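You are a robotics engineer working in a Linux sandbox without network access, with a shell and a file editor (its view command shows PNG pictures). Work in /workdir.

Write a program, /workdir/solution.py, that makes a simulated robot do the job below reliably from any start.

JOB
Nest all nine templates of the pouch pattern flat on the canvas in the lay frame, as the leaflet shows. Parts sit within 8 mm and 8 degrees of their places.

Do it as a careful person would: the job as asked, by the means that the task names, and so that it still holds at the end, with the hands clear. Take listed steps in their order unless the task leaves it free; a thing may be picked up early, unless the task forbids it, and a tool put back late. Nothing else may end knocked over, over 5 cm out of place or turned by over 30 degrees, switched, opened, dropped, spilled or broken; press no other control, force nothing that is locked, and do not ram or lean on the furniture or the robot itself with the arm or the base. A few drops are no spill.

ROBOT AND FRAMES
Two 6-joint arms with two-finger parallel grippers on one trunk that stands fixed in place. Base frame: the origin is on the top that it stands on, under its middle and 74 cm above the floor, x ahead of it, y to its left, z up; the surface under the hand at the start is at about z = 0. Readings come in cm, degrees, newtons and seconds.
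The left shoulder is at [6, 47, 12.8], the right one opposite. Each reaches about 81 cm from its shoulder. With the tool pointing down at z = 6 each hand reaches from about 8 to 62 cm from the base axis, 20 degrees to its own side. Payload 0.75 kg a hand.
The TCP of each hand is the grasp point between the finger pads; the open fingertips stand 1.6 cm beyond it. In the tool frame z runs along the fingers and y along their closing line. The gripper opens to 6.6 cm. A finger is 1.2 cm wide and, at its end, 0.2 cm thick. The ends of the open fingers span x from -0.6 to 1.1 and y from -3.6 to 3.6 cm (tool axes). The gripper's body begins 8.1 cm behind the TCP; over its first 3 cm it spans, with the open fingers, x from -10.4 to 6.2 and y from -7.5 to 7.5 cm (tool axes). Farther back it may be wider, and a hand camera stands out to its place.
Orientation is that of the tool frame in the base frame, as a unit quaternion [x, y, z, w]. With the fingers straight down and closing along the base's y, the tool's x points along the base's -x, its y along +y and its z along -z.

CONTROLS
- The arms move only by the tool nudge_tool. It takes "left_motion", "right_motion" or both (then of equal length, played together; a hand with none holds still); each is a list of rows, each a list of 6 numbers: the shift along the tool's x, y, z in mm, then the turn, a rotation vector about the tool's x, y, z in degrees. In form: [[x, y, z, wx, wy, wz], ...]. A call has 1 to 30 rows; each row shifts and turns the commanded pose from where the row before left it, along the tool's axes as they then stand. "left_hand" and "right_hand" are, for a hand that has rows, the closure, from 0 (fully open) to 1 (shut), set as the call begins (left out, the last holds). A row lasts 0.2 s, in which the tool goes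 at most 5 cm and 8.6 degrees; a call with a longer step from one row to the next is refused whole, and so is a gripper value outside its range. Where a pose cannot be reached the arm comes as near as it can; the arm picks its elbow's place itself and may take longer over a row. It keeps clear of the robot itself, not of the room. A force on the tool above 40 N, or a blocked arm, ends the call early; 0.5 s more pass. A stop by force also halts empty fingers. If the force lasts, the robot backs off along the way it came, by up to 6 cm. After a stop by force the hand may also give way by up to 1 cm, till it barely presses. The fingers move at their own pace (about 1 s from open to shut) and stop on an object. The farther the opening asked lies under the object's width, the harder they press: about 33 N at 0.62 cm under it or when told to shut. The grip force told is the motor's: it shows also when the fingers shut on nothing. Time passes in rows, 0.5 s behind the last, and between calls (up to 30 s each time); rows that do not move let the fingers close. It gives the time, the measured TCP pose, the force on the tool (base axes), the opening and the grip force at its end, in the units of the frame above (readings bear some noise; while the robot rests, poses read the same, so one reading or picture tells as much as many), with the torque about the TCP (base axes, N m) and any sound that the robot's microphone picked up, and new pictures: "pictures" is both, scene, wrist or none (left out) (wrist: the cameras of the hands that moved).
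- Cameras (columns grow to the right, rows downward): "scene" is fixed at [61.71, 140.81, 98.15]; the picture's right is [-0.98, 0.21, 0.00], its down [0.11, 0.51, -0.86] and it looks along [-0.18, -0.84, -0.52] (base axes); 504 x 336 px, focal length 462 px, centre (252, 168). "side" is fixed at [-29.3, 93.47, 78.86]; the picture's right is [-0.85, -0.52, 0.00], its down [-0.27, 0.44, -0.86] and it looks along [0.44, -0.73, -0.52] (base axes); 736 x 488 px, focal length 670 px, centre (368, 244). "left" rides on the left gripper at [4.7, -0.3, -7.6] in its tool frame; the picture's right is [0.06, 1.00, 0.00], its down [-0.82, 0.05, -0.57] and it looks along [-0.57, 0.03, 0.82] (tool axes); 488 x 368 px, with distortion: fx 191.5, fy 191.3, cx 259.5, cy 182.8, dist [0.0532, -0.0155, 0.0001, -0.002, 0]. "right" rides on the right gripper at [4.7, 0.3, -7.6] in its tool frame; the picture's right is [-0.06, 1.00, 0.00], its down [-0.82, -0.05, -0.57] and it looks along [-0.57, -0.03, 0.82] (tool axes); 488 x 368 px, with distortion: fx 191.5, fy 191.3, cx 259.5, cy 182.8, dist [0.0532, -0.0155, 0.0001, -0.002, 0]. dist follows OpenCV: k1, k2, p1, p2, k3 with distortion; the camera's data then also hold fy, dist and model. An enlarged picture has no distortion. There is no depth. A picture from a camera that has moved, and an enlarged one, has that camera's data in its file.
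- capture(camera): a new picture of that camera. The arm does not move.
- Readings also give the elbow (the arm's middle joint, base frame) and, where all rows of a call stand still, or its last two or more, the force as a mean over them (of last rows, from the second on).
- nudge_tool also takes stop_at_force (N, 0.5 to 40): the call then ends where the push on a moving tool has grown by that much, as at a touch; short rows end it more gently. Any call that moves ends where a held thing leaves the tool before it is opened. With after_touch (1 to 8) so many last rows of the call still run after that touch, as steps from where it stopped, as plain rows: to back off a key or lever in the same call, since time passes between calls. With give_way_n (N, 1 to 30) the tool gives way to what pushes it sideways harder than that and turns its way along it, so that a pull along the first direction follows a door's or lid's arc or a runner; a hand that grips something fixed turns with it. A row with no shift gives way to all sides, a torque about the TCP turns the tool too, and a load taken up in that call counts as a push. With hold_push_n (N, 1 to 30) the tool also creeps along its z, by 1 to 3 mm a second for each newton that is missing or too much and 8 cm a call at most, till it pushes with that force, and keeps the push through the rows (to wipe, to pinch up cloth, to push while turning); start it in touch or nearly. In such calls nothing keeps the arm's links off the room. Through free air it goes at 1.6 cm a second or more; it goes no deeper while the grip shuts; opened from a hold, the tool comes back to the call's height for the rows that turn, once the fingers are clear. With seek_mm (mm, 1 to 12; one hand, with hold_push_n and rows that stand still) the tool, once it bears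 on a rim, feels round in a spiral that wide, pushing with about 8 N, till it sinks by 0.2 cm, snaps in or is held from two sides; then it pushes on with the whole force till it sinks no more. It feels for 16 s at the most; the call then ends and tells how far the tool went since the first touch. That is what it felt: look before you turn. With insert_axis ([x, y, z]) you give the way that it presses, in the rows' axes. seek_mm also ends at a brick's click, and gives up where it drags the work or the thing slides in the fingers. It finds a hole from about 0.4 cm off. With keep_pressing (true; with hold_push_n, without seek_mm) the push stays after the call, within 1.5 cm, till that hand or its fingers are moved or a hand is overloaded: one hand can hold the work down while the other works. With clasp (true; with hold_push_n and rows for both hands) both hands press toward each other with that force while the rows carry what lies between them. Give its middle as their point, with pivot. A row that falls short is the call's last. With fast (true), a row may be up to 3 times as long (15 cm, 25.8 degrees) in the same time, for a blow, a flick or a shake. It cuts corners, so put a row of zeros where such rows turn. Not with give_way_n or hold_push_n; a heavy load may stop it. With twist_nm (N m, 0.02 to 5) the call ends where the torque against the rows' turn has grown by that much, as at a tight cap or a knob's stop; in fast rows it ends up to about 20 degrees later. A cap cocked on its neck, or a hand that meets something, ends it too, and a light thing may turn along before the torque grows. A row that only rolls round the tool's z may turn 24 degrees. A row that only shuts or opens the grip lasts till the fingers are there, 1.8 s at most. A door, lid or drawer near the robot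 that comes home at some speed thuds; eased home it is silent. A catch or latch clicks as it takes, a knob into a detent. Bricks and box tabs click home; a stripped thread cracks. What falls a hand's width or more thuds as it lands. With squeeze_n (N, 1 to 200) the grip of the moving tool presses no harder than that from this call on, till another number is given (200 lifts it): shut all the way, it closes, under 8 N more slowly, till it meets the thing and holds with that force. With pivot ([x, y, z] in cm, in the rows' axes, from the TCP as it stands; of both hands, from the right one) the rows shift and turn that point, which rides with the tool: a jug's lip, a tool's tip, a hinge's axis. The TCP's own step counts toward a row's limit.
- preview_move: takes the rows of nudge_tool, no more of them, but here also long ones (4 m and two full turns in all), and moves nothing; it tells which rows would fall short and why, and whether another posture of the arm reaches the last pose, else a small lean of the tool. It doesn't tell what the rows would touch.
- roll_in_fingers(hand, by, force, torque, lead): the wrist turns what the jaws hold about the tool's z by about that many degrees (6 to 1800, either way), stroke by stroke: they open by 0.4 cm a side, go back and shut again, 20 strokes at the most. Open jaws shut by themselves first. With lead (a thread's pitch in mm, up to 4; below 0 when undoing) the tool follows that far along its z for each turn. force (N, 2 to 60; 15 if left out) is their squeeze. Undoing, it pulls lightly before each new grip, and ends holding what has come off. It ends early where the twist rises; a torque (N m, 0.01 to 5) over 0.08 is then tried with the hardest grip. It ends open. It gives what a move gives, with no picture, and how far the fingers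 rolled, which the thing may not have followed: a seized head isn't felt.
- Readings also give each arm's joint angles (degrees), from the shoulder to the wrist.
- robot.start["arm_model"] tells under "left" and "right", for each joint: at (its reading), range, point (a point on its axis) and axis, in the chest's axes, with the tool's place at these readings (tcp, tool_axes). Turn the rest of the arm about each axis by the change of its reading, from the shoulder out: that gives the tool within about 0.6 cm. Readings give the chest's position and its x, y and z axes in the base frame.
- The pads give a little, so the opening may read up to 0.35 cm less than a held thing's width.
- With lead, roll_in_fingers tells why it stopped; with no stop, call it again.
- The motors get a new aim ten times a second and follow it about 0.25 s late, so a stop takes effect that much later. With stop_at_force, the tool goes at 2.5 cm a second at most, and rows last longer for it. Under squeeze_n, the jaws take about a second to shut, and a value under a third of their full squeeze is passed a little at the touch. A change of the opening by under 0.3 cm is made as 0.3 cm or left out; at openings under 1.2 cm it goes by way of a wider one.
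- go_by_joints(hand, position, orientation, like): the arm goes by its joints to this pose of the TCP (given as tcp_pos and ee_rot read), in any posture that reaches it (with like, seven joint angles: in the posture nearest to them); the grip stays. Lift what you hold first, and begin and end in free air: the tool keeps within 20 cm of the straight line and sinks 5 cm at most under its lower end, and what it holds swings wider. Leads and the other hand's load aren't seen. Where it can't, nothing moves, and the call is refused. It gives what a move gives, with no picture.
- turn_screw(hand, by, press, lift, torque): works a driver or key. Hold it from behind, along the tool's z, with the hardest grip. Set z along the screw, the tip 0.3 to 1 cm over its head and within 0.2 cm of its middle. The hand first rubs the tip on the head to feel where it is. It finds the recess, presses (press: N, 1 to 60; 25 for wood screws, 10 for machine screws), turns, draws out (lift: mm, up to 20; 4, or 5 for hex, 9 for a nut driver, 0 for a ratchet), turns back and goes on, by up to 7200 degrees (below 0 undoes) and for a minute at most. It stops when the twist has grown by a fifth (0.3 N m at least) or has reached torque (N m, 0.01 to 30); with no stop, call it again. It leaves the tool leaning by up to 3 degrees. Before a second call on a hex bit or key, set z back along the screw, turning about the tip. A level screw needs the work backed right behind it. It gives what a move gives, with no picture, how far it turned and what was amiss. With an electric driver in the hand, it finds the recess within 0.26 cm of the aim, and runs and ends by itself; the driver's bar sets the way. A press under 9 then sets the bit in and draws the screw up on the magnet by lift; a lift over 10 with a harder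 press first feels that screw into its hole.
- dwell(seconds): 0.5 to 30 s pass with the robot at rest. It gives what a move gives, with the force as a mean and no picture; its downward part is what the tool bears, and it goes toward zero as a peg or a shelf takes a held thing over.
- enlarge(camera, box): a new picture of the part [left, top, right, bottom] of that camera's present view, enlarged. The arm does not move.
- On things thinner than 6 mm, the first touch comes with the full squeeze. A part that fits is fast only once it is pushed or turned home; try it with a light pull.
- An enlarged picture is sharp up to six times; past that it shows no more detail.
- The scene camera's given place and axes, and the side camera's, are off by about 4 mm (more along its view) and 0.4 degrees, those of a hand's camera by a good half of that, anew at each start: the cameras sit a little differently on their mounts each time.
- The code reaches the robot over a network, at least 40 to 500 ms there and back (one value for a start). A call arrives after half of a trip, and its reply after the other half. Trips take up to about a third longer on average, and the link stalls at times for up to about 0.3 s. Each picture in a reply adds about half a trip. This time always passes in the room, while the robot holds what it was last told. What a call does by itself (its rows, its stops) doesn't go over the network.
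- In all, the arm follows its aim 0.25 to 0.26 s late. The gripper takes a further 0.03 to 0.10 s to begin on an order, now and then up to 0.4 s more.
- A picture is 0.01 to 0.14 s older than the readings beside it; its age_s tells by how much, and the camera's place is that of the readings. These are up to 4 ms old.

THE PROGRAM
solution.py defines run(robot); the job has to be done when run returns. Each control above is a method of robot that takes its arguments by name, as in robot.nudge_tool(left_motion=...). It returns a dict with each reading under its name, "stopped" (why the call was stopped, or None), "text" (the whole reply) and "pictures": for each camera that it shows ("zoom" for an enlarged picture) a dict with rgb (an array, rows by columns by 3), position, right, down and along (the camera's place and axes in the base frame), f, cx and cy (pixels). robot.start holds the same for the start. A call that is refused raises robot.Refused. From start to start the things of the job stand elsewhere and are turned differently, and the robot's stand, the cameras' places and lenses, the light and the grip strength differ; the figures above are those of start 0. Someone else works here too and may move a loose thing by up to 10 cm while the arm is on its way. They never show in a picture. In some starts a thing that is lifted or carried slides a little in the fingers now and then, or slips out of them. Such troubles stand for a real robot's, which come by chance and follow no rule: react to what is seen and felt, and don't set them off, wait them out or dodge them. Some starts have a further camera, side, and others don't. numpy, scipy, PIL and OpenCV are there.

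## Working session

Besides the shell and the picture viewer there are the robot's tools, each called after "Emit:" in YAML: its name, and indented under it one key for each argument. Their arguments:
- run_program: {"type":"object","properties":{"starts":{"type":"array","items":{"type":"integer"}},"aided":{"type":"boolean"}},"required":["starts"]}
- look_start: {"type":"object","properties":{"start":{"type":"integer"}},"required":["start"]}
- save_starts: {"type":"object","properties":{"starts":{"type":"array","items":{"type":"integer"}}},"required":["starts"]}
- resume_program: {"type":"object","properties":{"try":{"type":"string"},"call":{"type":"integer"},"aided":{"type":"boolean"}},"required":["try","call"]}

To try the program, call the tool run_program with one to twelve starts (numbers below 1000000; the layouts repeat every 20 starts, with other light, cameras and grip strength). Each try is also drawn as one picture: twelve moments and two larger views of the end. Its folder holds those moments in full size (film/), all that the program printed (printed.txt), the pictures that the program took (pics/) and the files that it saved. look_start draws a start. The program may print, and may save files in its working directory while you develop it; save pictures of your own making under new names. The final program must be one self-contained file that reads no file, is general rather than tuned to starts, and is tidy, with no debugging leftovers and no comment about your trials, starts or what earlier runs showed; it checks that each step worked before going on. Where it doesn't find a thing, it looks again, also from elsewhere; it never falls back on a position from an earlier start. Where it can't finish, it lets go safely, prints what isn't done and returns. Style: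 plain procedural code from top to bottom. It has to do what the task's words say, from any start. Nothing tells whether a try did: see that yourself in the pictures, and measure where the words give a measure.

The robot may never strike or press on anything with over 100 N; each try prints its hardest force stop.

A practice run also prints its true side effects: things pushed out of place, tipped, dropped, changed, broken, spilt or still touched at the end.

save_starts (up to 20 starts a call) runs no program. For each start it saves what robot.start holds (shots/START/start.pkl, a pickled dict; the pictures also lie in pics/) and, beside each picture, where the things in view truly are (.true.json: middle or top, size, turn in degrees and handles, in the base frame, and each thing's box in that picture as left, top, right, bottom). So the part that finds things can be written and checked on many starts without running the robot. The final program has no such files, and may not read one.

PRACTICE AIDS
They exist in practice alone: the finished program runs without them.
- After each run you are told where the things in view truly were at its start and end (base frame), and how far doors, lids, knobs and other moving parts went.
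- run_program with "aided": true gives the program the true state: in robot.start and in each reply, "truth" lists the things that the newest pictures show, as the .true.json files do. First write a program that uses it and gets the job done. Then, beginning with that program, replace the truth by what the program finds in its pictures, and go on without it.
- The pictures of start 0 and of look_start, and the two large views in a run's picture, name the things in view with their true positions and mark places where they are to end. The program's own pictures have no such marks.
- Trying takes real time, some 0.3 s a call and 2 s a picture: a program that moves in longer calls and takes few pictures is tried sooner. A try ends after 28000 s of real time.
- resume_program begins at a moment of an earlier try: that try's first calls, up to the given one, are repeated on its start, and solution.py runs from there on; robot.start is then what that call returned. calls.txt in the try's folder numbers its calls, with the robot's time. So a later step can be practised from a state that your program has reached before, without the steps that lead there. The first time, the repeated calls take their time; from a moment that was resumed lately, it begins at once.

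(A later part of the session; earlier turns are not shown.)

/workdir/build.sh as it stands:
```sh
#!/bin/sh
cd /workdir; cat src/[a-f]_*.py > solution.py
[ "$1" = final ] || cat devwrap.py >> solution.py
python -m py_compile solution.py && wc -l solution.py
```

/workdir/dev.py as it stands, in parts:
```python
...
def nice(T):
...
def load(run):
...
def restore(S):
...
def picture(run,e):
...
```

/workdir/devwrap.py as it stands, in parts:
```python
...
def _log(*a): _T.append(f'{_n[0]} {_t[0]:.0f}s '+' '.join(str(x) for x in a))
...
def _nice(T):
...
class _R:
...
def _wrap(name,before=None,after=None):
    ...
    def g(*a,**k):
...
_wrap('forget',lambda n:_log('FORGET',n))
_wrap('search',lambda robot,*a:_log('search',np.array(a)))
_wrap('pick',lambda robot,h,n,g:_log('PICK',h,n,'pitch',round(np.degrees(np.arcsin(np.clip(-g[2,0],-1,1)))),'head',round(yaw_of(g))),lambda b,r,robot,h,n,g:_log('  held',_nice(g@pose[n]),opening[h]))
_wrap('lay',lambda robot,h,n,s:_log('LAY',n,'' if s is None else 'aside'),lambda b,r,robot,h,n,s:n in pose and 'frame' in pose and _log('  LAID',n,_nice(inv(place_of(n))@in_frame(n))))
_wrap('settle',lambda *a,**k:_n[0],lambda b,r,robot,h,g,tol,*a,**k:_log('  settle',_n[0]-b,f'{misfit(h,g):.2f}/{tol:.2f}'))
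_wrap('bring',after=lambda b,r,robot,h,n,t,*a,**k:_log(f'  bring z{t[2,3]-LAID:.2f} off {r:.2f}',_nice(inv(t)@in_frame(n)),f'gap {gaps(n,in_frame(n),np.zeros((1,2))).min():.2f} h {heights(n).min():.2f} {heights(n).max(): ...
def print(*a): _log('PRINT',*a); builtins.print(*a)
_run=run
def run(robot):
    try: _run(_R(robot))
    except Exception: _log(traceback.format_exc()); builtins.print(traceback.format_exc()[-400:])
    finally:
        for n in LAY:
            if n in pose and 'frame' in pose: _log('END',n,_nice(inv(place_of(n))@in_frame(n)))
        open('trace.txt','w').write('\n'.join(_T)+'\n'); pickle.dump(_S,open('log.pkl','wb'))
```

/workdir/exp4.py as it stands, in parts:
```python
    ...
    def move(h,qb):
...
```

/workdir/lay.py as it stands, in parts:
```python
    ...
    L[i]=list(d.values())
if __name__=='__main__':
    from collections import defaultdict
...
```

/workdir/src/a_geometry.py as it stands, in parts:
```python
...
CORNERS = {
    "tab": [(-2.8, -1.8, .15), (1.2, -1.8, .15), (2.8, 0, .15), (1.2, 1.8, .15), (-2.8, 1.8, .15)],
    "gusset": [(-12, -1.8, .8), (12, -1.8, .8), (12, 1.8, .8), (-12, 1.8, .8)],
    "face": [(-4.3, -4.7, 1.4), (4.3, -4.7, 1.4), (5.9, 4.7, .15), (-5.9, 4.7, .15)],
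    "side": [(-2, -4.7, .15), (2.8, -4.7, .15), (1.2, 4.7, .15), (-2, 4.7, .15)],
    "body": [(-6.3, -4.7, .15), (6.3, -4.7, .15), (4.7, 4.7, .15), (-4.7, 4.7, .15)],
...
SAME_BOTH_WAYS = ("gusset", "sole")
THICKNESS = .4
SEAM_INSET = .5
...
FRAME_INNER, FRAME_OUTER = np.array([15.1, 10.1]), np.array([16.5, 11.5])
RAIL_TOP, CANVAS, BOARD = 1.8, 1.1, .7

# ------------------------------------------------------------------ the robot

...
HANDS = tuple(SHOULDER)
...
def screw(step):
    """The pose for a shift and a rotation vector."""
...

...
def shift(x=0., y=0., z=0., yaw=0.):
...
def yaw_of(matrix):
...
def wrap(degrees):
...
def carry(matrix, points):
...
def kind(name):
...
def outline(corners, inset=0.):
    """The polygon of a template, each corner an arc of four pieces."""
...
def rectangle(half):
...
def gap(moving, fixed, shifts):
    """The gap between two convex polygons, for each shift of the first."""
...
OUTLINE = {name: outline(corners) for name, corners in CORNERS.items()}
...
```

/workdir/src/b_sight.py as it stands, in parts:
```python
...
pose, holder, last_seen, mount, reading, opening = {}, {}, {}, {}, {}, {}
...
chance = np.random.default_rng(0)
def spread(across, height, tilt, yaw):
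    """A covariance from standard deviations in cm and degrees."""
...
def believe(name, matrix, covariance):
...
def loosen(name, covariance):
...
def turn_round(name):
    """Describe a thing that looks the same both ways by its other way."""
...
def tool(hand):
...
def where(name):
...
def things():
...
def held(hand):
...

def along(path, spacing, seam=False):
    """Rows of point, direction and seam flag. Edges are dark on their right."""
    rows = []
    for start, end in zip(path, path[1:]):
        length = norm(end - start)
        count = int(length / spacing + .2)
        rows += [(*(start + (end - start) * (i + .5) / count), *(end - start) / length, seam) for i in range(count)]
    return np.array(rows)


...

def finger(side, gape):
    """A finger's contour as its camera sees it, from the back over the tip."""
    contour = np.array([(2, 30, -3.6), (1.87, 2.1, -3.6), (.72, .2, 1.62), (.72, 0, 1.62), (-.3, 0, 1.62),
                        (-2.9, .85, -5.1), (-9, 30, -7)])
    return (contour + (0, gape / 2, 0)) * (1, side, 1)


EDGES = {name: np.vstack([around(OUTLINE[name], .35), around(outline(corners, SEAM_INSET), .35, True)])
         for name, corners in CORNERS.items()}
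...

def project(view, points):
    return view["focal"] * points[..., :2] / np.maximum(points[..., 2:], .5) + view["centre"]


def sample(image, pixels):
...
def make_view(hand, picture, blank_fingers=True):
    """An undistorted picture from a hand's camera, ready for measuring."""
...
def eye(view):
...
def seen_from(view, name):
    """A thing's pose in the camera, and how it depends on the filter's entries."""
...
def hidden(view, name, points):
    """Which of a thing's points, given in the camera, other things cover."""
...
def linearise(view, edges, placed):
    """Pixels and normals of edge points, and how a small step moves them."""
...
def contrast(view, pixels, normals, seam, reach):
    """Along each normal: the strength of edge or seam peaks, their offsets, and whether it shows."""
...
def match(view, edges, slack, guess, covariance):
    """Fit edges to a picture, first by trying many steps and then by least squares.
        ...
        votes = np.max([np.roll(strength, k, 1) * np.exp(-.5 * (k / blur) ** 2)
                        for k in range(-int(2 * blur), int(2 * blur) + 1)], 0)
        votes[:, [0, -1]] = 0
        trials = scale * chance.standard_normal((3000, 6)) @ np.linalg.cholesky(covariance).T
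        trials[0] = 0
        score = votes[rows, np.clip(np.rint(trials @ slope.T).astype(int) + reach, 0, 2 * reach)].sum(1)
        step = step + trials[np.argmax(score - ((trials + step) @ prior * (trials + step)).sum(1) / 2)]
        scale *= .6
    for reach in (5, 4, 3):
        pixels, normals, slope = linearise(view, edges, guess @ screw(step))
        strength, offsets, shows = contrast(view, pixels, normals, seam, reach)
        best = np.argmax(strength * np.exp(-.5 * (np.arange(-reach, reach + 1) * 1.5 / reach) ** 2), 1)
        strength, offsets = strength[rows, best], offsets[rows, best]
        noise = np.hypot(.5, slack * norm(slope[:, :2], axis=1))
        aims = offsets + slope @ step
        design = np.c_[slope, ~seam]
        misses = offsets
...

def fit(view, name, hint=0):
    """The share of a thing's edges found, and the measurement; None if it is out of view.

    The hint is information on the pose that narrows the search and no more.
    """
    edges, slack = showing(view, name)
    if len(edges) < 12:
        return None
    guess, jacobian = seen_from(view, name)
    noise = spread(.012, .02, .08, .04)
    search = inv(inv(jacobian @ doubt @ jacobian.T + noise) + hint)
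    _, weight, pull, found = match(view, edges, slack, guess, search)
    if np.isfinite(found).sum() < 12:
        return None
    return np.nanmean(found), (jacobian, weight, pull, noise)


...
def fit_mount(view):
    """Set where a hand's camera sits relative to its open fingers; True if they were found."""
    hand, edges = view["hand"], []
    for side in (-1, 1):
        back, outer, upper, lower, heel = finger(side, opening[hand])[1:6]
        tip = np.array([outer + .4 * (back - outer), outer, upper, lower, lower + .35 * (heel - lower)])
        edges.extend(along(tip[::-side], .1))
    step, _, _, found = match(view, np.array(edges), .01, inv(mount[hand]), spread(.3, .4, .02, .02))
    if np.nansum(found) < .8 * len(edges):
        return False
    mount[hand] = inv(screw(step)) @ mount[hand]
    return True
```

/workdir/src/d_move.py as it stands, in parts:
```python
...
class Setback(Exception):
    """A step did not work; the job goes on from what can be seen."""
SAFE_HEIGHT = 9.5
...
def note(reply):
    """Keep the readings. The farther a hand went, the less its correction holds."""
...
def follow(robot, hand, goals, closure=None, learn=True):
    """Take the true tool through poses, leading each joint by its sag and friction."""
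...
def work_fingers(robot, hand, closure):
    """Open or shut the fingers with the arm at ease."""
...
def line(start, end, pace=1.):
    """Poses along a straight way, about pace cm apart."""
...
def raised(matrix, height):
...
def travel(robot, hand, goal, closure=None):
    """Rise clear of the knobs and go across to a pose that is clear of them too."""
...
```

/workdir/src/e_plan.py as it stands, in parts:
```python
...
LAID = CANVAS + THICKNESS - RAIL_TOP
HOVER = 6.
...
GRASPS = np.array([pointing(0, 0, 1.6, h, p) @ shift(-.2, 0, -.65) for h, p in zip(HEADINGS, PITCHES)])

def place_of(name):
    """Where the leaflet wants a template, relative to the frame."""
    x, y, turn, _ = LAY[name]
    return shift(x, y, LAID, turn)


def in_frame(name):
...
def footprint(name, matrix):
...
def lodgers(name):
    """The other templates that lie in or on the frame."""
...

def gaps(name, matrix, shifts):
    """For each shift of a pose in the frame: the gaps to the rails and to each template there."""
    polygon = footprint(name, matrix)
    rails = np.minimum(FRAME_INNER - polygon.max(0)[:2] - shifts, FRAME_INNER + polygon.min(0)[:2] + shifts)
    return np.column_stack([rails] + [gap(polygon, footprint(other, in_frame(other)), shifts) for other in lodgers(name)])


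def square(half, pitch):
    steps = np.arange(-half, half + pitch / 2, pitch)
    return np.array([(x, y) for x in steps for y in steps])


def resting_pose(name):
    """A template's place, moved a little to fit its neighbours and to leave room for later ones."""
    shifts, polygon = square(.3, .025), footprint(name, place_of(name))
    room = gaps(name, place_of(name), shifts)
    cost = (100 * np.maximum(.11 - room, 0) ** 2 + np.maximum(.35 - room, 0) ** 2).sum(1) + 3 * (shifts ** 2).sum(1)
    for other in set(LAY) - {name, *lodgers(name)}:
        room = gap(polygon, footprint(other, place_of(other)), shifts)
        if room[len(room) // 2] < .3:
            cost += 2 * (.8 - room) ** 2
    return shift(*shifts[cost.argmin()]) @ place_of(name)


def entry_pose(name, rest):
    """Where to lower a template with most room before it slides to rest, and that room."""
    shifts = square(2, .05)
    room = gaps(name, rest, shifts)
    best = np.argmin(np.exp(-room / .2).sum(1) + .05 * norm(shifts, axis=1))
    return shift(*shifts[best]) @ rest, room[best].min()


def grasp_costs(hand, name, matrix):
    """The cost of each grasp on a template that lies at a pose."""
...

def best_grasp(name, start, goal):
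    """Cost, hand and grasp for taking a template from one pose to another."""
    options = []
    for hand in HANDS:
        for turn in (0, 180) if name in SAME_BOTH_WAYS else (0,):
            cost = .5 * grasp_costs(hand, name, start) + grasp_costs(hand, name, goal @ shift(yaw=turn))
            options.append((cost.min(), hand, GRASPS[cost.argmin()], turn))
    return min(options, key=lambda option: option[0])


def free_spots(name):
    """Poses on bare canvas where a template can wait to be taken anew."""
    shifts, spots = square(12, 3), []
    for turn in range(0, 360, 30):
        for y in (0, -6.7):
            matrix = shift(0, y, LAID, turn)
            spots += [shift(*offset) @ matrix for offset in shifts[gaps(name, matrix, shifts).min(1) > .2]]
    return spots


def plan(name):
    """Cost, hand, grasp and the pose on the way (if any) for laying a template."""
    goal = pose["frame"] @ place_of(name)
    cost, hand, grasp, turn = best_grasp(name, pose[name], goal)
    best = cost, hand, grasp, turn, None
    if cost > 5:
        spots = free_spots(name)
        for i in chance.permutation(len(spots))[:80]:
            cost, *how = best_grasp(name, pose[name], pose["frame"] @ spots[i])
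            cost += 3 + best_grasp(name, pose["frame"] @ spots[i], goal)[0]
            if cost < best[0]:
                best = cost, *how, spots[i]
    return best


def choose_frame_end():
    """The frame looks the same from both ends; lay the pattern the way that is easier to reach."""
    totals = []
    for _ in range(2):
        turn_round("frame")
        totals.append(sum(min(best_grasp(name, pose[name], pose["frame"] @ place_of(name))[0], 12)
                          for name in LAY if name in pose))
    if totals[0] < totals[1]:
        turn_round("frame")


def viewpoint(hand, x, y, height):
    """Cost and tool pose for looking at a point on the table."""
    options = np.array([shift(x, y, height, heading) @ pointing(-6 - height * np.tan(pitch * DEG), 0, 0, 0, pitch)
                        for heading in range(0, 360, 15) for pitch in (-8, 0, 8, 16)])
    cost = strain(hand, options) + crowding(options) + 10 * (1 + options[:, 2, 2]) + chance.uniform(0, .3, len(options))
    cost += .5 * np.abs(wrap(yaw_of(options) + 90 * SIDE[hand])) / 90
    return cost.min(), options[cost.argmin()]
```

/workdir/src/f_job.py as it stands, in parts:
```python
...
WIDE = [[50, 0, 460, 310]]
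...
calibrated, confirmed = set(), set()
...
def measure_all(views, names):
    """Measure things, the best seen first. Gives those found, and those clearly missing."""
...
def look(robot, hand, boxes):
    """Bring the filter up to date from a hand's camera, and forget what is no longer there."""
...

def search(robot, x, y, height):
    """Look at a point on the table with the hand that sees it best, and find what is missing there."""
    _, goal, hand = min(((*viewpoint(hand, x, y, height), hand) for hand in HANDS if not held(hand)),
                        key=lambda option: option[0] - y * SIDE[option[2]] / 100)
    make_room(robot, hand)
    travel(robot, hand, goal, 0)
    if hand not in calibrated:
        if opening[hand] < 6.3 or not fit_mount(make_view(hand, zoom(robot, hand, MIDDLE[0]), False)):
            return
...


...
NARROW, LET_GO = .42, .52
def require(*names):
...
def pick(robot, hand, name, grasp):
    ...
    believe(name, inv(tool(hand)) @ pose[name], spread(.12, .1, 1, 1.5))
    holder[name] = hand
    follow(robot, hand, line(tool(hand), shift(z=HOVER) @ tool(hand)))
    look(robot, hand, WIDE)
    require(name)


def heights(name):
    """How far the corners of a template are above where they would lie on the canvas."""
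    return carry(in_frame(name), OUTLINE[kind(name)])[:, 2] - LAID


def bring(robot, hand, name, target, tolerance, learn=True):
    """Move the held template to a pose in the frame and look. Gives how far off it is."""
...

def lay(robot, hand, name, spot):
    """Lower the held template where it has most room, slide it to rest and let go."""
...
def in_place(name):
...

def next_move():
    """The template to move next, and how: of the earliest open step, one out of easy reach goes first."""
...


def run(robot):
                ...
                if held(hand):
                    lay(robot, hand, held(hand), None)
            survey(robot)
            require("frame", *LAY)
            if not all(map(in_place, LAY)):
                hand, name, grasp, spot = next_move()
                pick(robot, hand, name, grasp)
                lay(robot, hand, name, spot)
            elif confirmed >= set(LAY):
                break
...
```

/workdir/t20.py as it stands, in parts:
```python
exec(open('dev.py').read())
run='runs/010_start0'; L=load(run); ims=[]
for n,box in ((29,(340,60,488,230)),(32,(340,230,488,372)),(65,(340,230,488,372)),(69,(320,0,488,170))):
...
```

View /workdir/tmp/m.png

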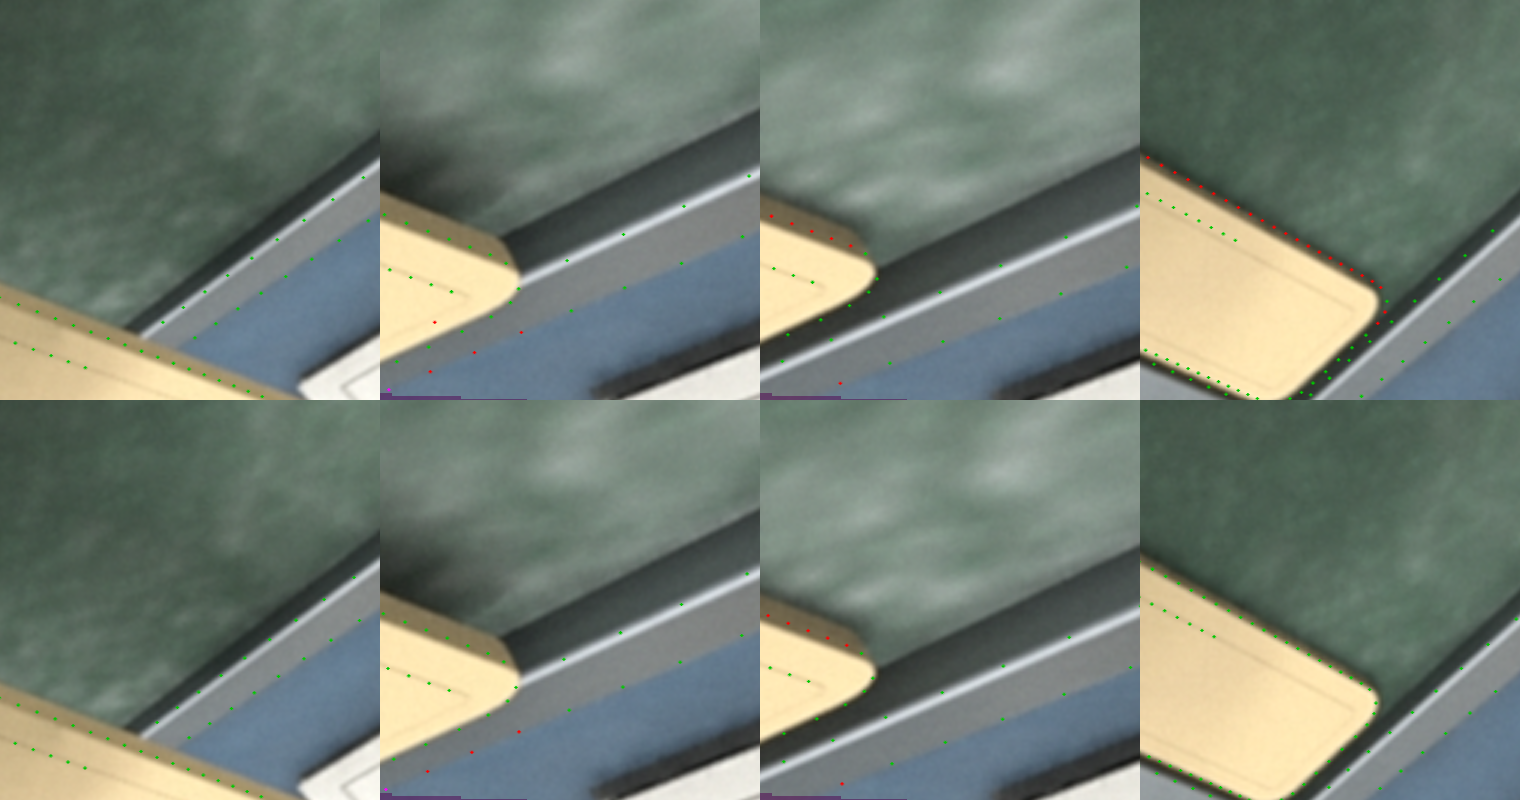

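```bash
cd /workdir; python - <<'E'
def sub(f,a,b,end=None):
    s=open(f).read(); assert a in s,a
    if end: a=s[s.index(a):s.index(end,s.index(a))]
    open(f,'w').write(s.replace(a,b))
open('ed.py','w').write('''def sub(f,a,b,end=None):
    f='/workdir/src/'+[x for x in __import__('os').listdir('/workdir/src') if x[0]==f][0]
    s=open(f).read(); assert s.count(a)==1,(s.count(a),a)
    if end is not None: a=s[s.index(a):s.index(end,s.index(a)) if end else None]
    open(f,'w').write(s.replace(a,b))
''')
exec(open('ed.py').read())
sub('a','1.8, 1.1, .7','1.8, 1.2, .7')
sub('b','def along(path','''def along(path, spacing, seam=False, first=0):
    """Rows of point, direction, seam flag and the side's number. Edges are dark on their right."""
    rows = []
    for side, (start, end) in enumerate(zip(path, path[1:]), first):
        length = norm(end - start)
        count = int(length / spacing + .2)
        rows += [(*(start + (end - start) * (i + .5) / count), *(end - start) / length, seam, side)
                 for i in range(count)]
    return np.array(rows)


def around(polygon, spacing, seam=False, first=0):
    return along(np.vstack([polygon, polygon[:1]]), spacing, seam, first)


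''','def finger(')
sub('b','EDGES = {name','''EDGES = {name: np.vstack([around(OUTLINE[name], .35), around(outline(corners, SEAM_INSET), .35, True, 30)])
         for name, corners in CORNERS.items()}
EDGES["frame"] = np.vstack([around(rectangle(FRAME_OUTER - CHAMFER / 2), .5),
                            around(rectangle(FRAME_INNER + CHAMFER / 2)[::-1], .5, False, 4)])
EDGES["frame"][:, 2] = -CHAMFER / 2


''','def project(')
sub('a','RAIL_TOP, CANVAS, BOARD','CHAMFER = .1\nRAIL_TOP, CANVAS, BOARD')
sub('b','''    for reach in (5, 4, 3):''','''    sides = edges[:, 7:] == np.unique(edges[:, 7])
    for reach in (5, 4, 3):
        pixels, normals, slope = linearise(view, edges, guess @ screw(step))
        strength, offsets, shows = contrast(view, pixels, normals, seam, reach)
        best = np.argmax(strength * np.exp(-.5 * (np.arange(-reach, reach + 1) * 1.5 / reach) ** 2), 1)
        strength, offsets = strength[rows, best], offsets[rows, best]
        aims = offsets + slope @ step
        # Further unknowns: how far bright areas bleed over their edges, and how far each side lies off.
        vague = np.hypot(.12, slack * norm(slope[:, :3], axis=1))
        design = np.c_[slope, .4 * ~seam, sides * vague[:, None]]
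        misses = offsets
        for tolerance in (reach / 2, reach / 3, .8):
            weights = 2 * strength / (1 + (misses / (2 * tolerance)) ** 2) ** 2
            weight, pull = design.T @ (design * weights[:, None]), design.T @ (weights * aims)
            others = np.linalg.solve(weight[6:, 6:] + np.eye(len(pull) - 6), np.c_[weight[6:, :6], pull[6:]])
            weight, pull = weight[:6, :6] - weight[:6, 6:] @ others[:, :6], pull[:6] - weight[:6, 6:] @ others[:, 6]
            step = np.linalg.solve(weight + prior, pull)
            misses = aims - design @ np.r_[step, others[:, 6] - others[:, :6] @ step]
    found = (strength > 0) & (abs(misses) < 1.3) & (abs(aims - slope @ step) < 1.3 + 2 * vague)
    return step, weight, pull, np.where(shows, found, np.nan)


def showing(view, name):
    """The edge points of a thing that should show, and how far (cm) each may lie off across the sight."""
    placed = seen_from(view, name)[0]
    edges = EDGES[kind(name)].copy()
    sight = inv(placed)[:3, 3] - edges[:, :3]
    steepness = sight[:, 2] / norm(sight, axis=1)
    scale = view["focal"] / np.maximum(carry(placed, edges[:, :3])[:, 2], .5)
    slack = np.full(len(edges), CHAMFER / 2 if name == "frame" else .012)
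    if name != "frame":
        # Where a template's flank shows too narrow to tell apart, the edge lies between its top and foot.
        flank = THICKNESS * (sight * np.cross(edges[:, 3:6], (0, 0, 1))).sum(1) / norm(sight, axis=1)
        merged = np.clip((5 - flank * scale) / 2, 0, 1) * (flank > 0) * (edges[:, 6] == 0)
        edges[:, 2] -= merged * THICKNESS / 3
        slack += merged * flank / 3
    points = carry(placed, edges[:, :3])
    keep = (points[:, 2] > 3) & (steepness > .35)
    keep &= scale * steepness > np.where(edges[:, 6] > 0, 12, 2 if name == "frame" else 4)
    keep &= np.isfinite(sample(view["grey"], project(view, points)[None])[0])
    if keep.any():
        keep &= ~hidden(view, name, points)
    return edges[keep], slack[keep]


''','def fit(view')
sub('b','edges.extend(along(tip[::-side], .1))','edges.extend(along(tip[::-side], .1, False, 2 * side))')
sub('b','match(view, np.array(edges), .01,','match(view, np.array(edges), 0,')
sub('e','def gaps(name','''def gaps(name, matrix, shifts, others=None):
    """For each shift of a pose in the frame: the gaps to the rails and to each template there."""
    others = {other: in_frame(other) for other in lodgers(name)} if others is None else others
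    polygon = footprint(name, matrix)
    rails = np.minimum(FRAME_INNER - polygon.max(0)[:2] - shifts, FRAME_INNER + polygon.min(0)[:2] + shifts)
    return np.column_stack([rails] + [gap(polygon, footprint(*other), shifts) for other in others.items()])


''','def square(')
sub('e','def resting_pose(name','''def resting_pose(name):
    """A template's place, moved a little toward the rails and earlier templates to leave room for later ones."""
    if name not in rests:
        shifts, polygon = square(.3, .025), footprint(name, place_of(name))
        room = gaps(name, place_of(name), shifts, rests)
        cost = (100 * np.maximum(.11 - room, 0) ** 2 + np.maximum(.35 - room, 0) ** 2).sum(1) + 3 * (shifts ** 2).sum(1)
        for other in set(LAY) - {name, *rests}:
            room = gap(polygon, footprint(other, place_of(other)), shifts)
            if room[len(room) // 2] < .3:
                cost += 2 * (.8 - room) ** 2
        rests[name] = shift(*shifts[cost.argmin()]) @ place_of(name)
    return rests[name]


''','def entry_pose(')
sub('e','''

def place_of(''','''rests = {}


def place_of(''')
sub('e','def best_grasp(','''def blindness(hand, name, matrix):
    """A cost for each grasp by how little the camera would see of the rails and templates round a pose."""
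    points, directions = [], []
    for other in ("frame", *lodgers(name)):
        edges = EDGES[kind(other)][EDGES[kind(other)][:, 6] == 0]
        points.extend(carry(pose[other], edges[:, :3]))
        directions.extend(edges[:, 3:6] @ pose[other][:2, :3].T)
    cameras = matrix @ GRASPS @ mount[hand]
    sight = np.array(points) - cameras[:, None, :3, 3]
    right, down, ahead = np.moveaxis(sight @ cameras[:, :3, :3], -1, 0)
    clear = (abs(right) < 1.1 * ahead) & (down > -.88 * ahead) & (down < .15 * abs(right) - .22 * ahead)
    weights = clear * (sight[..., 2] / norm(sight, axis=-1)) ** 4
    return 4 / (1 + np.linalg.eigvalsh(np.einsum("gp,pi,pj->gij", weights, directions, directions))[:, 0])


def laying_costs(name, goal, exact):
    """For each hand and way round, the cost of each grasp at the end of a move."""
    costs = {}
    for hand in HANDS:
        for turn in (0, 180) if name in SAME_BOTH_WAYS else (0,):
            costs[hand, turn] = grasp_costs(hand, name, goal @ shift(yaw=turn))
            if exact:
                costs[hand, turn] += blindness(hand, name, goal @ shift(yaw=turn))
    return costs


def best_grasp(name, start, costs):
    """Cost, hand, grasp and way round for taking a template from a pose, given the costs of laying it."""
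    totals = {key: cost + .5 * grasp_costs(key[0], name, start) for key, cost in costs.items()}
    hand, turn = min(totals, key=lambda key: totals[key].min())
    return totals[hand, turn].min(), hand, GRASPS[totals[hand, turn].argmin()], turn


''','def free_spots(')
sub('e','def plan(name','''def plan(name):
    """Cost, hand, grasp, way round and the spot on the way (if any) for laying a template."""
    costs = laying_costs(name, pose["frame"] @ place_of(name), True)
    best = *best_grasp(name, pose[name], costs), None
    if best[0] > 4:
        spots = free_spots(name)
        for i in chance.permutation(len(spots))[:80]:
            spot = pose["frame"] @ spots[i]
            cost, *how = best_grasp(name, pose[name], laying_costs(name, spot, False))
            cost += 3 + best_grasp(name, spot, costs)[0]
            if cost < best[0]:
                best = cost, *how, spots[i]
    return best


def choose_frame_end():
    """The frame looks the same from both ends; lay the pattern the way that is easier to reach."""
    totals = []
    for _ in range(2):
        turn_round("frame")
        costs = [best_grasp(name, pose[name], laying_costs(name, pose["frame"] @ place_of(name), False))[0]
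                 for name in LAY if name in pose]
        totals.append(np.minimum(costs, 12).sum())
    if totals[0] < totals[1]:
        turn_round("frame")


''','def viewpoint(')
sub('f','def search(robot','''def search(robot, x, y, height, hands=HANDS):
    """Look at a point on the table with the hand that sees it best, and find what is missing there."""
    _, goal, hand = min(((*viewpoint(hand, x, y, height), hand) for hand in hands if not held(hand)),
''','''                        key=lambda option: option[0] - y''')
sub('f','''    holder[name] = hand
''','''    holder[name] = hand
''')
sub('f','''    follow(robot, hand, line(tool(hand), shift(z=HOVER) @ tool(hand)))
''','','''

def heights(''')
sub('f','def lay(robot','''def corner_tolerance(name):
    return .11 + .005 * norm(OUTLINE[kind(name)], axis=1).max()


def lower(robot, hand, name, rest):
    """Carry the held template over and lower it where it has most room."""
    follow(robot, hand, line(tool(hand), raised(tool(hand), SAFE_HEIGHT)))
    travel(robot, hand, pose["frame"] @ shift(z=HOVER) @ entry_pose(name, rest)[0] @ inv(pose[name]))
    loosen(name, spread(.05, .05, .7, .7))
    look(robot, hand, WIDE)
    require(name, "frame")
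    for _ in range(10):
        entry, room = entry_pose(name, rest)
        if room < .05:
            raise Setback(f"there is no room for the {name}")
        off = bring(robot, hand, name, shift(z=1) @ entry, np.clip(room / 3, .08, .2))
        if off > .35 or gaps(name, in_frame(name), np.zeros((1, 2))).min() < min(room / 2.5, .3):
            continue
        bring(robot, hand, name, shift(z=.12) @ entry, corner_tolerance(name))
        if heights(name).max() < .34 and gaps(name, in_frame(name), np.zeros((1, 2))).min() > -.08:
            return
    raise Setback(f"the {name} did not go down")


def slide(robot, hand, name, rest):
    """Slide the held template over the canvas to rest, let go, and look at it from above."""
    tolerance = corner_tolerance(name)
    for _ in range(3):
        if bring(robot, hand, name, shift(z=.06) @ rest, tolerance * .75, False) < tolerance:
            break
    work_fingers(robot, hand, LET_GO)
    believe(name, where(name), spread(.25, .1, 1, 1.5))
    del holder[name]
    confirmed.clear()
    follow(robot, hand, line(tool(hand), shift(z=HOVER) @ tool(hand)))
    search(robot, *(pose["frame"] @ shift(*rest[:2, 3] * .8))[:2, 3], 15, [hand])


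''','# ------------------------------------------------------------------')
sub('f','def next_move(','''def nearly_home(name):
    """Whether a template lies flat so near its place that it only has to be slid there."""
    off = inv(place_of(name)) @ in_frame(name)
    return norm(off[:2, 3]) < 1 and abs(yaw_of(off)) < 8 and heights(name).max() < .25


def next_template():
    """Of the earliest open step, one out of easy reach goes first; a neighbour in its way before it."""
    due = [name for name in LAY if not in_place(name)]
    plans = {name: plan(name) for name in due if LAY[name][3] == LAY[due[0]][3]}
    name = max(plans, key=lambda name: 0 if plans[name][4] is None else plans[name][0])
    if plans[name][4] is None and entry_pose(name, resting_pose(name))[1] < .17 and lodgers(name):
        room = gaps(name, resting_pose(name), np.zeros((1, 2)))[0, 2:]
        ideal = gaps(name, resting_pose(name), np.zeros((1, 2)), {o: resting_pose(o) for o in lodgers(name)})[0, 2:]
        intrusion = np.minimum(ideal, .4) - room
        other = lodgers(name)[intrusion.argmax()]
        if intrusion.max() > .12 and shoves.count(other) < 2:
            shoves.append(other)
            return other, plan(other)
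    return name, plans[name]


shoves = []


def move_next(robot):
    name, (cost, hand, grasp, turn, spot) = next_template()
    if cost > 100:
        raise Setback(f"the {name} is out of reach")
    if turn:
        turn_round(name)
    rest = resting_pose(name) if spot is None else spot
    only_slide = spot is None and nearly_home(name)
    pick(robot, hand, name, shift(yaw=turn) @ grasp)
    if not only_slide:
        lower(robot, hand, name, rest)
    slide(robot, hand, name, rest)


''','def run(')
sub('f','''                    lay(robot, hand, held(hand), None)
''','''                    lower(robot, hand, held(hand), resting_pose(held(hand)))
                    slide(robot, hand, held(hand), resting_pose(held(hand)))
''')
sub('f','''                hand, name, grasp, spot = next_move()
''','''                move_next(robot)
''','''            elif confirmed''')
s=open('devwrap.py').read()
s=s.replace('''_wrap('lay',lambda robot,h,n,s:_log('LAY',n,'' if s is None else 'aside'),''','''_wrap('lower',lambda robot,h,n,s:_log('LOWER',n,'' if s is rests.get(n) else 'aside'))
_wrap('slide',lambda robot,h,n,s:_log('SLIDE',n),''').replace("_log('  LAID',n,_nice(inv(place_of(n))@in_frame(n)))","_log('  LAID',n,_nice(inv(s)@in_frame(n)))")
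s=s.replace(",lambda b,r,robot,h,n,g:_log('  held',_nice(g@pose[n]),opening[h]))",",lambda b,r,robot,h,n,g:_log('  held',opening[h]))").replace("_log('search',np.array(a))","_log('search',np.array(a[:3]))")
s=s.replace("def print(*a): _log('PRINT',*a); builtins.print(*a)","""_P=[]
def print(*a):
    _log('PRINT',*a); _P.append(str(a))
    if _P.count(str(a))<3: builtins.print(*a)
    if _P.count(str(a))>4: raise RuntimeError('repeated setback')""").replace("builtins.print(traceback.format_exc()[-400:])","builtins.print(traceback.format_exc()[-200:])")
open('devwrap.py','w').write(s)
E
./build.sh; cat > t21.py <<'E'
exec(open('dev.py').read())
def replay(run,upto=9999,each=None):
    L=load(run); first=True
    for n,e in L.items():
        if n>upto: break
        if e[0]=='move':
            if not first: note(e[2])
        elif first:
            if 'frame' in e[4]['pose'] and len(e[4]['pose'])==12: restore(e[4]); first=False
        if e[0]=='pic' and not first:
            S=e[4]
            for k in S['holder']:
                if k not in holder: believe(k,S['pose'][k],spread(.12,.1,1,1.5)); holder[k]=S['holder'][k]; last=k
            for k in list(holder):
                if k not in S['holder']: believe(k,pose['frame']@inv(S['pose']['frame'])@S['pose'][k],spread(.25,.1,1,1.5)); del holder[k]
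            if abs(wrap(yaw_of(pose['frame'])-yaw_of(S['pose']['frame'])))>90: turn_round('frame')
            v=make_view(e[2]['camera'],picture(run,e)); f,m=measure_all([v],things())
            if each: each(n,v,f,m)
if __name__=='__main__':
    replay('runs/010_start0',93,lambda n,v,f,m: n>28 and print(n,nice(inv(place_of('gusset'))@in_frame('gusset')),m or ''))
E
python t21.py
```

```text
1226 solution.py
29 [ 0.98 -1.29  6.24 -0.64  0.04 -0.07] 
31 [ 1.02 -0.67  0.96  0.28  0.09  0.65] 
32 [ 0.98 -0.74  1.    0.2  -0.02  0.53] 
34 [ 1.05 -0.79  0.11  0.07  0.27  0.48] 
35 [ 1.01 -0.79  0.09  0.12  0.13  0.3 ] 
40 [ 0.22 -0.03  0.09  0.02  0.26 -0.02] 
41 [ 0.18 -0.06  0.11  0.06  0.2  -0.08] 
46 [ 0.22 -0.05  0.09  0.06  0.29  0.44] 
47 [ 0.22 -0.05  0.08  0.03  0.17  0.32] 
52 [ 0.42 -0.13  0.09 -0.38  0.38  0.5 ] 
53 [ 0.4  -0.14  0.09 -0.4   0.3   0.4 ] 
58 [ 0.39 -0.18  0.08 -0.57  0.73  0.77] 
59 [ 0.39 -0.18  0.09 -0.63  0.64  0.66] 
64 [ 0.5  -0.18  0.1  -0.54  0.93  0.71] 
65 [ 0.5  -0.18  0.1  -0.61  0.8   0.58] 
69 [ 0.28 -0.02 -0.04  0.09 -0.09 -0.2 ] 
72 [ 0.28 -0.03 -0.04  0.12 -0.11 -0.2 ] 
74 [ 0.28 -0.03 -0.04  0.13 -0.11 -0.2 ] 
79 [ 0.28 -0.03 -0.04  0.13 -0.11 -0.2 ] 
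81 [ 0.28 -0.03 -0.04  0.13 -0.11 -0.2 ] 
84 [ 0.28 -0.03 -0.04  0.13 -0.11 -0.2 ] 
87 [ 0.25 -0.02 -0.05  0.07 -0.21 -0.26] 
89 [ 0.37 -0.04  0.03 -0.29 -0.07 -0.21] 
91 [ 0.37 -0.04  0.03 -0.38 -0.1  -0.21] 
93 [ 0.38 -0.04  0.04 -0.45 -0.12 -0.22] 
```

Emit:
run_program:
  starts: [0,1,2,5]

```text
start 0: the program ran to its end; ended at 379 s after 361 calls; force stops 0; side effects: pouch gusset is still touched; picture: runs/011_start0/film.png
truly, at the start (base frame, cm): lay frame middle [33.5, -0.1, 1.0], turned -8.0 degrees; gusset template middle [35.1, 37.3, 2.1], turned -3.0 degrees; tab template middle [24.8, -35.9, 2.1], turned -1.0 degrees; side template middle [38.4, -37.1, 2.1], turned -91.0 degrees; face panel template middle [44.3, 25.8, 2.1], turned 87.0 degrees; body panel template middle [46.3, -26.7, 2.1], turned -91.0 degrees; side template middle [24.8, -25.0, 2.1], turned -1.0 degrees; flap template middle [33.4, 26.4, 2.1], turned 87.0 degrees; sole panel template middle [35.2, -26.1, 2.1], turned -91.0 degrees; pocket template middle [22.5, 30.1, 2.1], turned -60.0 degrees; pouch fittings board middle [36.5, -30.0, 0.6], turned -91.0 degrees; pouch parts board middle [34.8, 29.8, 0.6], turned -93.0 degrees; pouch leaflet middle [66.0, 7.8, 13.3], turned -93.0 degrees
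truly, at the end (base frame, cm): lay frame middle [33.7, -0.2, 0.9], turned -8.0 degrees; gusset template middle [36.5, -7.9, 2.9], turned -4.0 degrees; tab template middle [24.8, -35.9, 2.1], turned -1.0 degrees; side template middle [38.4, -37.1, 2.1], turned -91.0 degrees; face panel template middle [44.3, 25.8, 2.1], turned 87.0 degrees; body panel template middle [46.3, -26.7, 2.1], turned -91.0 degrees; side template middle [24.8, -25.0, 2.1], turned -1.0 degrees; flap template middle [33.4, 26.4, 2.1], turned 87.0 degrees; sole panel template middle [35.2, -26.1, 2.1], turned -91.0 degrees; pocket template middle [22.5, 30.1, 2.1], turned -60.0 degrees; pouch fittings board middle [36.5, -30.0, 0.6], turned -91.0 degrees; pouch leaflet middle [66.0, 7.8, 13.3], turned -93.0 degrees; pouch parts board middle [34.8, 29.8, 0.6], turned -93.0 degrees
the gusset did not go down
the gusset did not go down
e "solution.py", line 1218, in print
    if _P.count(str(a))>4: raise RuntimeError('repeated setback')
                           ^^^^^^^^^^^^^^^^^^^^^^^^^^^^^^^^^^^^^^
RuntimeError: repeated setback

start 1: the program ran to its end; ended at 380 s after 218 calls; force stops 0; side effects: none; picture: runs/011_start1/film.png
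truly, at the start (base frame, cm): lay frame middle [28.2, 4.4, 1.0], turned -169.0 degrees; gusset template middle [33.5, 50.2, 2.1], turned -8.0 degrees; tab template middle [24.7, -34.8, 2.1], turned 1.0 degrees; side template middle [38.4, -35.4, 2.1], turned -89.0 degrees; face panel template middle [41.6, 38.0, 2.1], turned 82.0 degrees; body panel template middle [45.8, -24.6, 2.1], turned -89.0 degrees; side template middle [24.9, -26.3, 2.1], turned 171.0 degrees; flap template middle [30.8, 39.5, 2.1], turned 82.0 degrees; sole panel template middle [34.7, -24.6, 2.1], turned -89.0 degrees; pocket template middle [20.7, 44.1, 2.1], turned -25.0 degrees; pouch fittings board middle [36.2, -28.3, 0.6], turned -89.0 degrees; pouch leaflet middle [62.2, 7.1, 13.3], turned -91.0 degrees; pouch parts board middle [32.4, 42.8, 0.6], turned -98.0 degrees
truly, at the end (base frame, cm): lay frame middle [28.2, 4.4, 1.0], turned -169.0 degrees; gusset template middle [32.9, -3.1, 2.6], turned 11.0 degrees; tab template middle [17.8, -6.1, 2.6], turned -169.0 degrees; side template middle [40.9, 5.4, 2.6], turned -168.0 degrees; face panel template middle [34.3, 3.9, 2.6], turned -168.0 degrees; body panel template middle [23.5, 1.7, 2.6], turned -168.0 degrees; side template middle [16.2, 0.3, 2.6], turned 12.0 degrees; flap template middle [30.8, 39.5, 2.1], turned 82.0 degrees; sole panel template middle [34.7, -24.6, 2.1], turned -89.0 degrees; pocket template middle [20.7, 44.1, 2.1], turned -25.0 degrees; pouch parts board middle [32.4, 42.8, 0.6], turned -98.0 degrees; pouch fittings board middle [36.2, -28.3, 0.6], turned -89.0 degrees
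the left hand was stopped
the left hand was stopped
e "solution.py", line 1218, in print
    if _P.count(str(a))>4: raise RuntimeError('repeated setback')
                           ^^^^^^^^^^^^^^^^^^^^^^^^^^^^^^^^^^^^^^
RuntimeError: repeated setback

start 2: the program ran to its end; ended at 613 s after 374 calls; force stops 0; side effects: pouch tab is still touched; picture: runs/011_start2/film.png
truly, at the start (base frame, cm): lay frame middle [38.0, 7.7, 1.0], turned -91.0 degrees; gusset template middle [39.3, 49.9, 2.1], turned 1.0 degrees; tab template middle [23.7, -32.4, 2.1], turned -145.0 degrees; side template middle [35.3, -32.1, 2.1], turned -85.0 degrees; face panel template middle [49.1, 39.1, 2.1], turned 91.0 degrees; body panel template middle [42.1, -21.0, 2.1], turned -85.0 degrees; side template middle [21.4, -21.4, 2.1], turned 1.0 degrees; flap template middle [38.2, 38.9, 2.1], turned 91.0 degrees; sole panel template middle [31.0, -21.5, 2.1], turned -85.0 degrees; pocket template middle [27.9, 41.8, 2.1], turned 174.0 degrees; pouch fittings board middle [32.7, -25.2, 0.6], turned -85.0 degrees; pouch leaflet middle [61.3, 4.3, 13.3], turned -90.0 degrees; pouch parts board middle [39.4, 42.4, 0.6], turned -89.0 degrees
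truly, at the end (base frame, cm): lay frame middle [38.0, 7.7, 1.0], turned -91.0 degrees; gusset template middle [46.2, 10.6, 2.6], turned -91.0 degrees; tab template middle [45.9, -4.3, 8.6], turned -91.0 degrees; side template middle [39.9, 20.3, 2.6], turned -91.0 degrees; face panel template middle [39.7, 13.6, 2.6], turned -91.0 degrees; body panel template middle [39.4, 2.5, 2.6], turned -91.0 degrees; side template middle [39.3, -4.9, 2.6], turned 89.0 degrees; flap template middle [38.2, 38.9, 2.1], turned 91.0 degrees; sole panel template middle [31.2, 5.5, 2.6], turned 89.0 degrees; pocket template middle [31.1, -3.8, 2.6], turned -91.0 degrees; pouch leaflet middle [61.3, 4.3, 13.3], turned -90.0 degrees; pouch fittings board middle [32.7, -25.2, 0.6], turned -85.0 degrees; pouch parts board middle [39.4, 42.4, 0.6], turned -89.0 degrees
the side 2 is not where it was
there is no room for the tab
there is no room for the tab
e "solution.py", line 1218, in print
    if _P.count(str(a))>4: raise RuntimeError('repeated setback')
                           ^^^^^^^^^^^^^^^^^^^^^^^^^^^^^^^^^^^^^^
RuntimeError: repeated setback

start 5: the program ran to its end; ended at 1258 s after 870 calls; force stops 0; side effects: none; picture: runs/011_start5/film.png
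truly, at the start (base frame, cm): lay frame middle [34.3, 3.2, 1.0], turned 170.0 degrees; gusset template middle [33.2, 41.0, 2.1], turned 12.0 degrees; tab template middle [26.1, -40.2, 2.1], turned 16.0 degrees; side template middle [39.4, -37.4, 2.1], turned -74.0 degrees; face panel template middle [44.9, 32.2, 2.1], turned 102.0 degrees; body panel template middle [43.9, -25.1, 2.1], turned -74.0 degrees; side template middle [22.9, -29.8, 2.1], turned 16.0 degrees; flap template middle [34.2, 30.0, 2.1], turned 102.0 degrees; sole panel template middle [33.2, -27.8, 2.1], turned -74.0 degrees; pocket template middle [24.6, 28.1, 2.1], turned 12.0 degrees; pouch fittings board middle [35.6, -31.1, 0.6], turned -74.0 degrees; pouch parts board middle [34.7, 33.7, 0.6], turned -78.0 degrees; pouch leaflet middle [66.5, -3.6, 13.3], turned -93.0 degrees
truly, at the end (base frame, cm): lay frame middle [34.3, 3.2, 1.0], turned 170.0 degrees; gusset template middle [36.6, -1.4, 2.6], turned 165.0 degrees; tab template middle [20.9, -2.8, 2.6], turned 170.0 degrees; side template middle [47.0, 2.7, 2.6], turned 169.0 degrees; face panel template middle [40.3, 4.4, 2.6], turned 165.0 degrees; body panel template middle [43.9, -25.1, 2.1], turned -74.0 degrees; side template middle [21.6, 3.8, 2.6], turned -10.0 degrees; flap template middle [34.2, 30.0, 2.1], turned 102.0 degrees; sole panel template middle [33.2, -27.8, 2.1], turned -74.0 degrees; pocket template middle [24.6, 28.1, 2.1], turned 12.0 degrees; pouch parts board middle [34.7, 33.7, 0.6], turned -78.0 degrees; pouch fittings board middle [35.6, -31.1, 0.6], turned -74.0 degrees
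the gusset did not go down
the gusset did not go down
the gusset does not show in the fingers
the gusset does not show in the fingers
the right hand was stopped
the gusset is not where it was
the fingers did not get to the knob of the gusset
the fingers did not get to the knob of the gusset
not done: ['gusset', 'tab', 'side 1', 'face', 'side 2', 'body', 'pocket', 'sole', 'flap']
```

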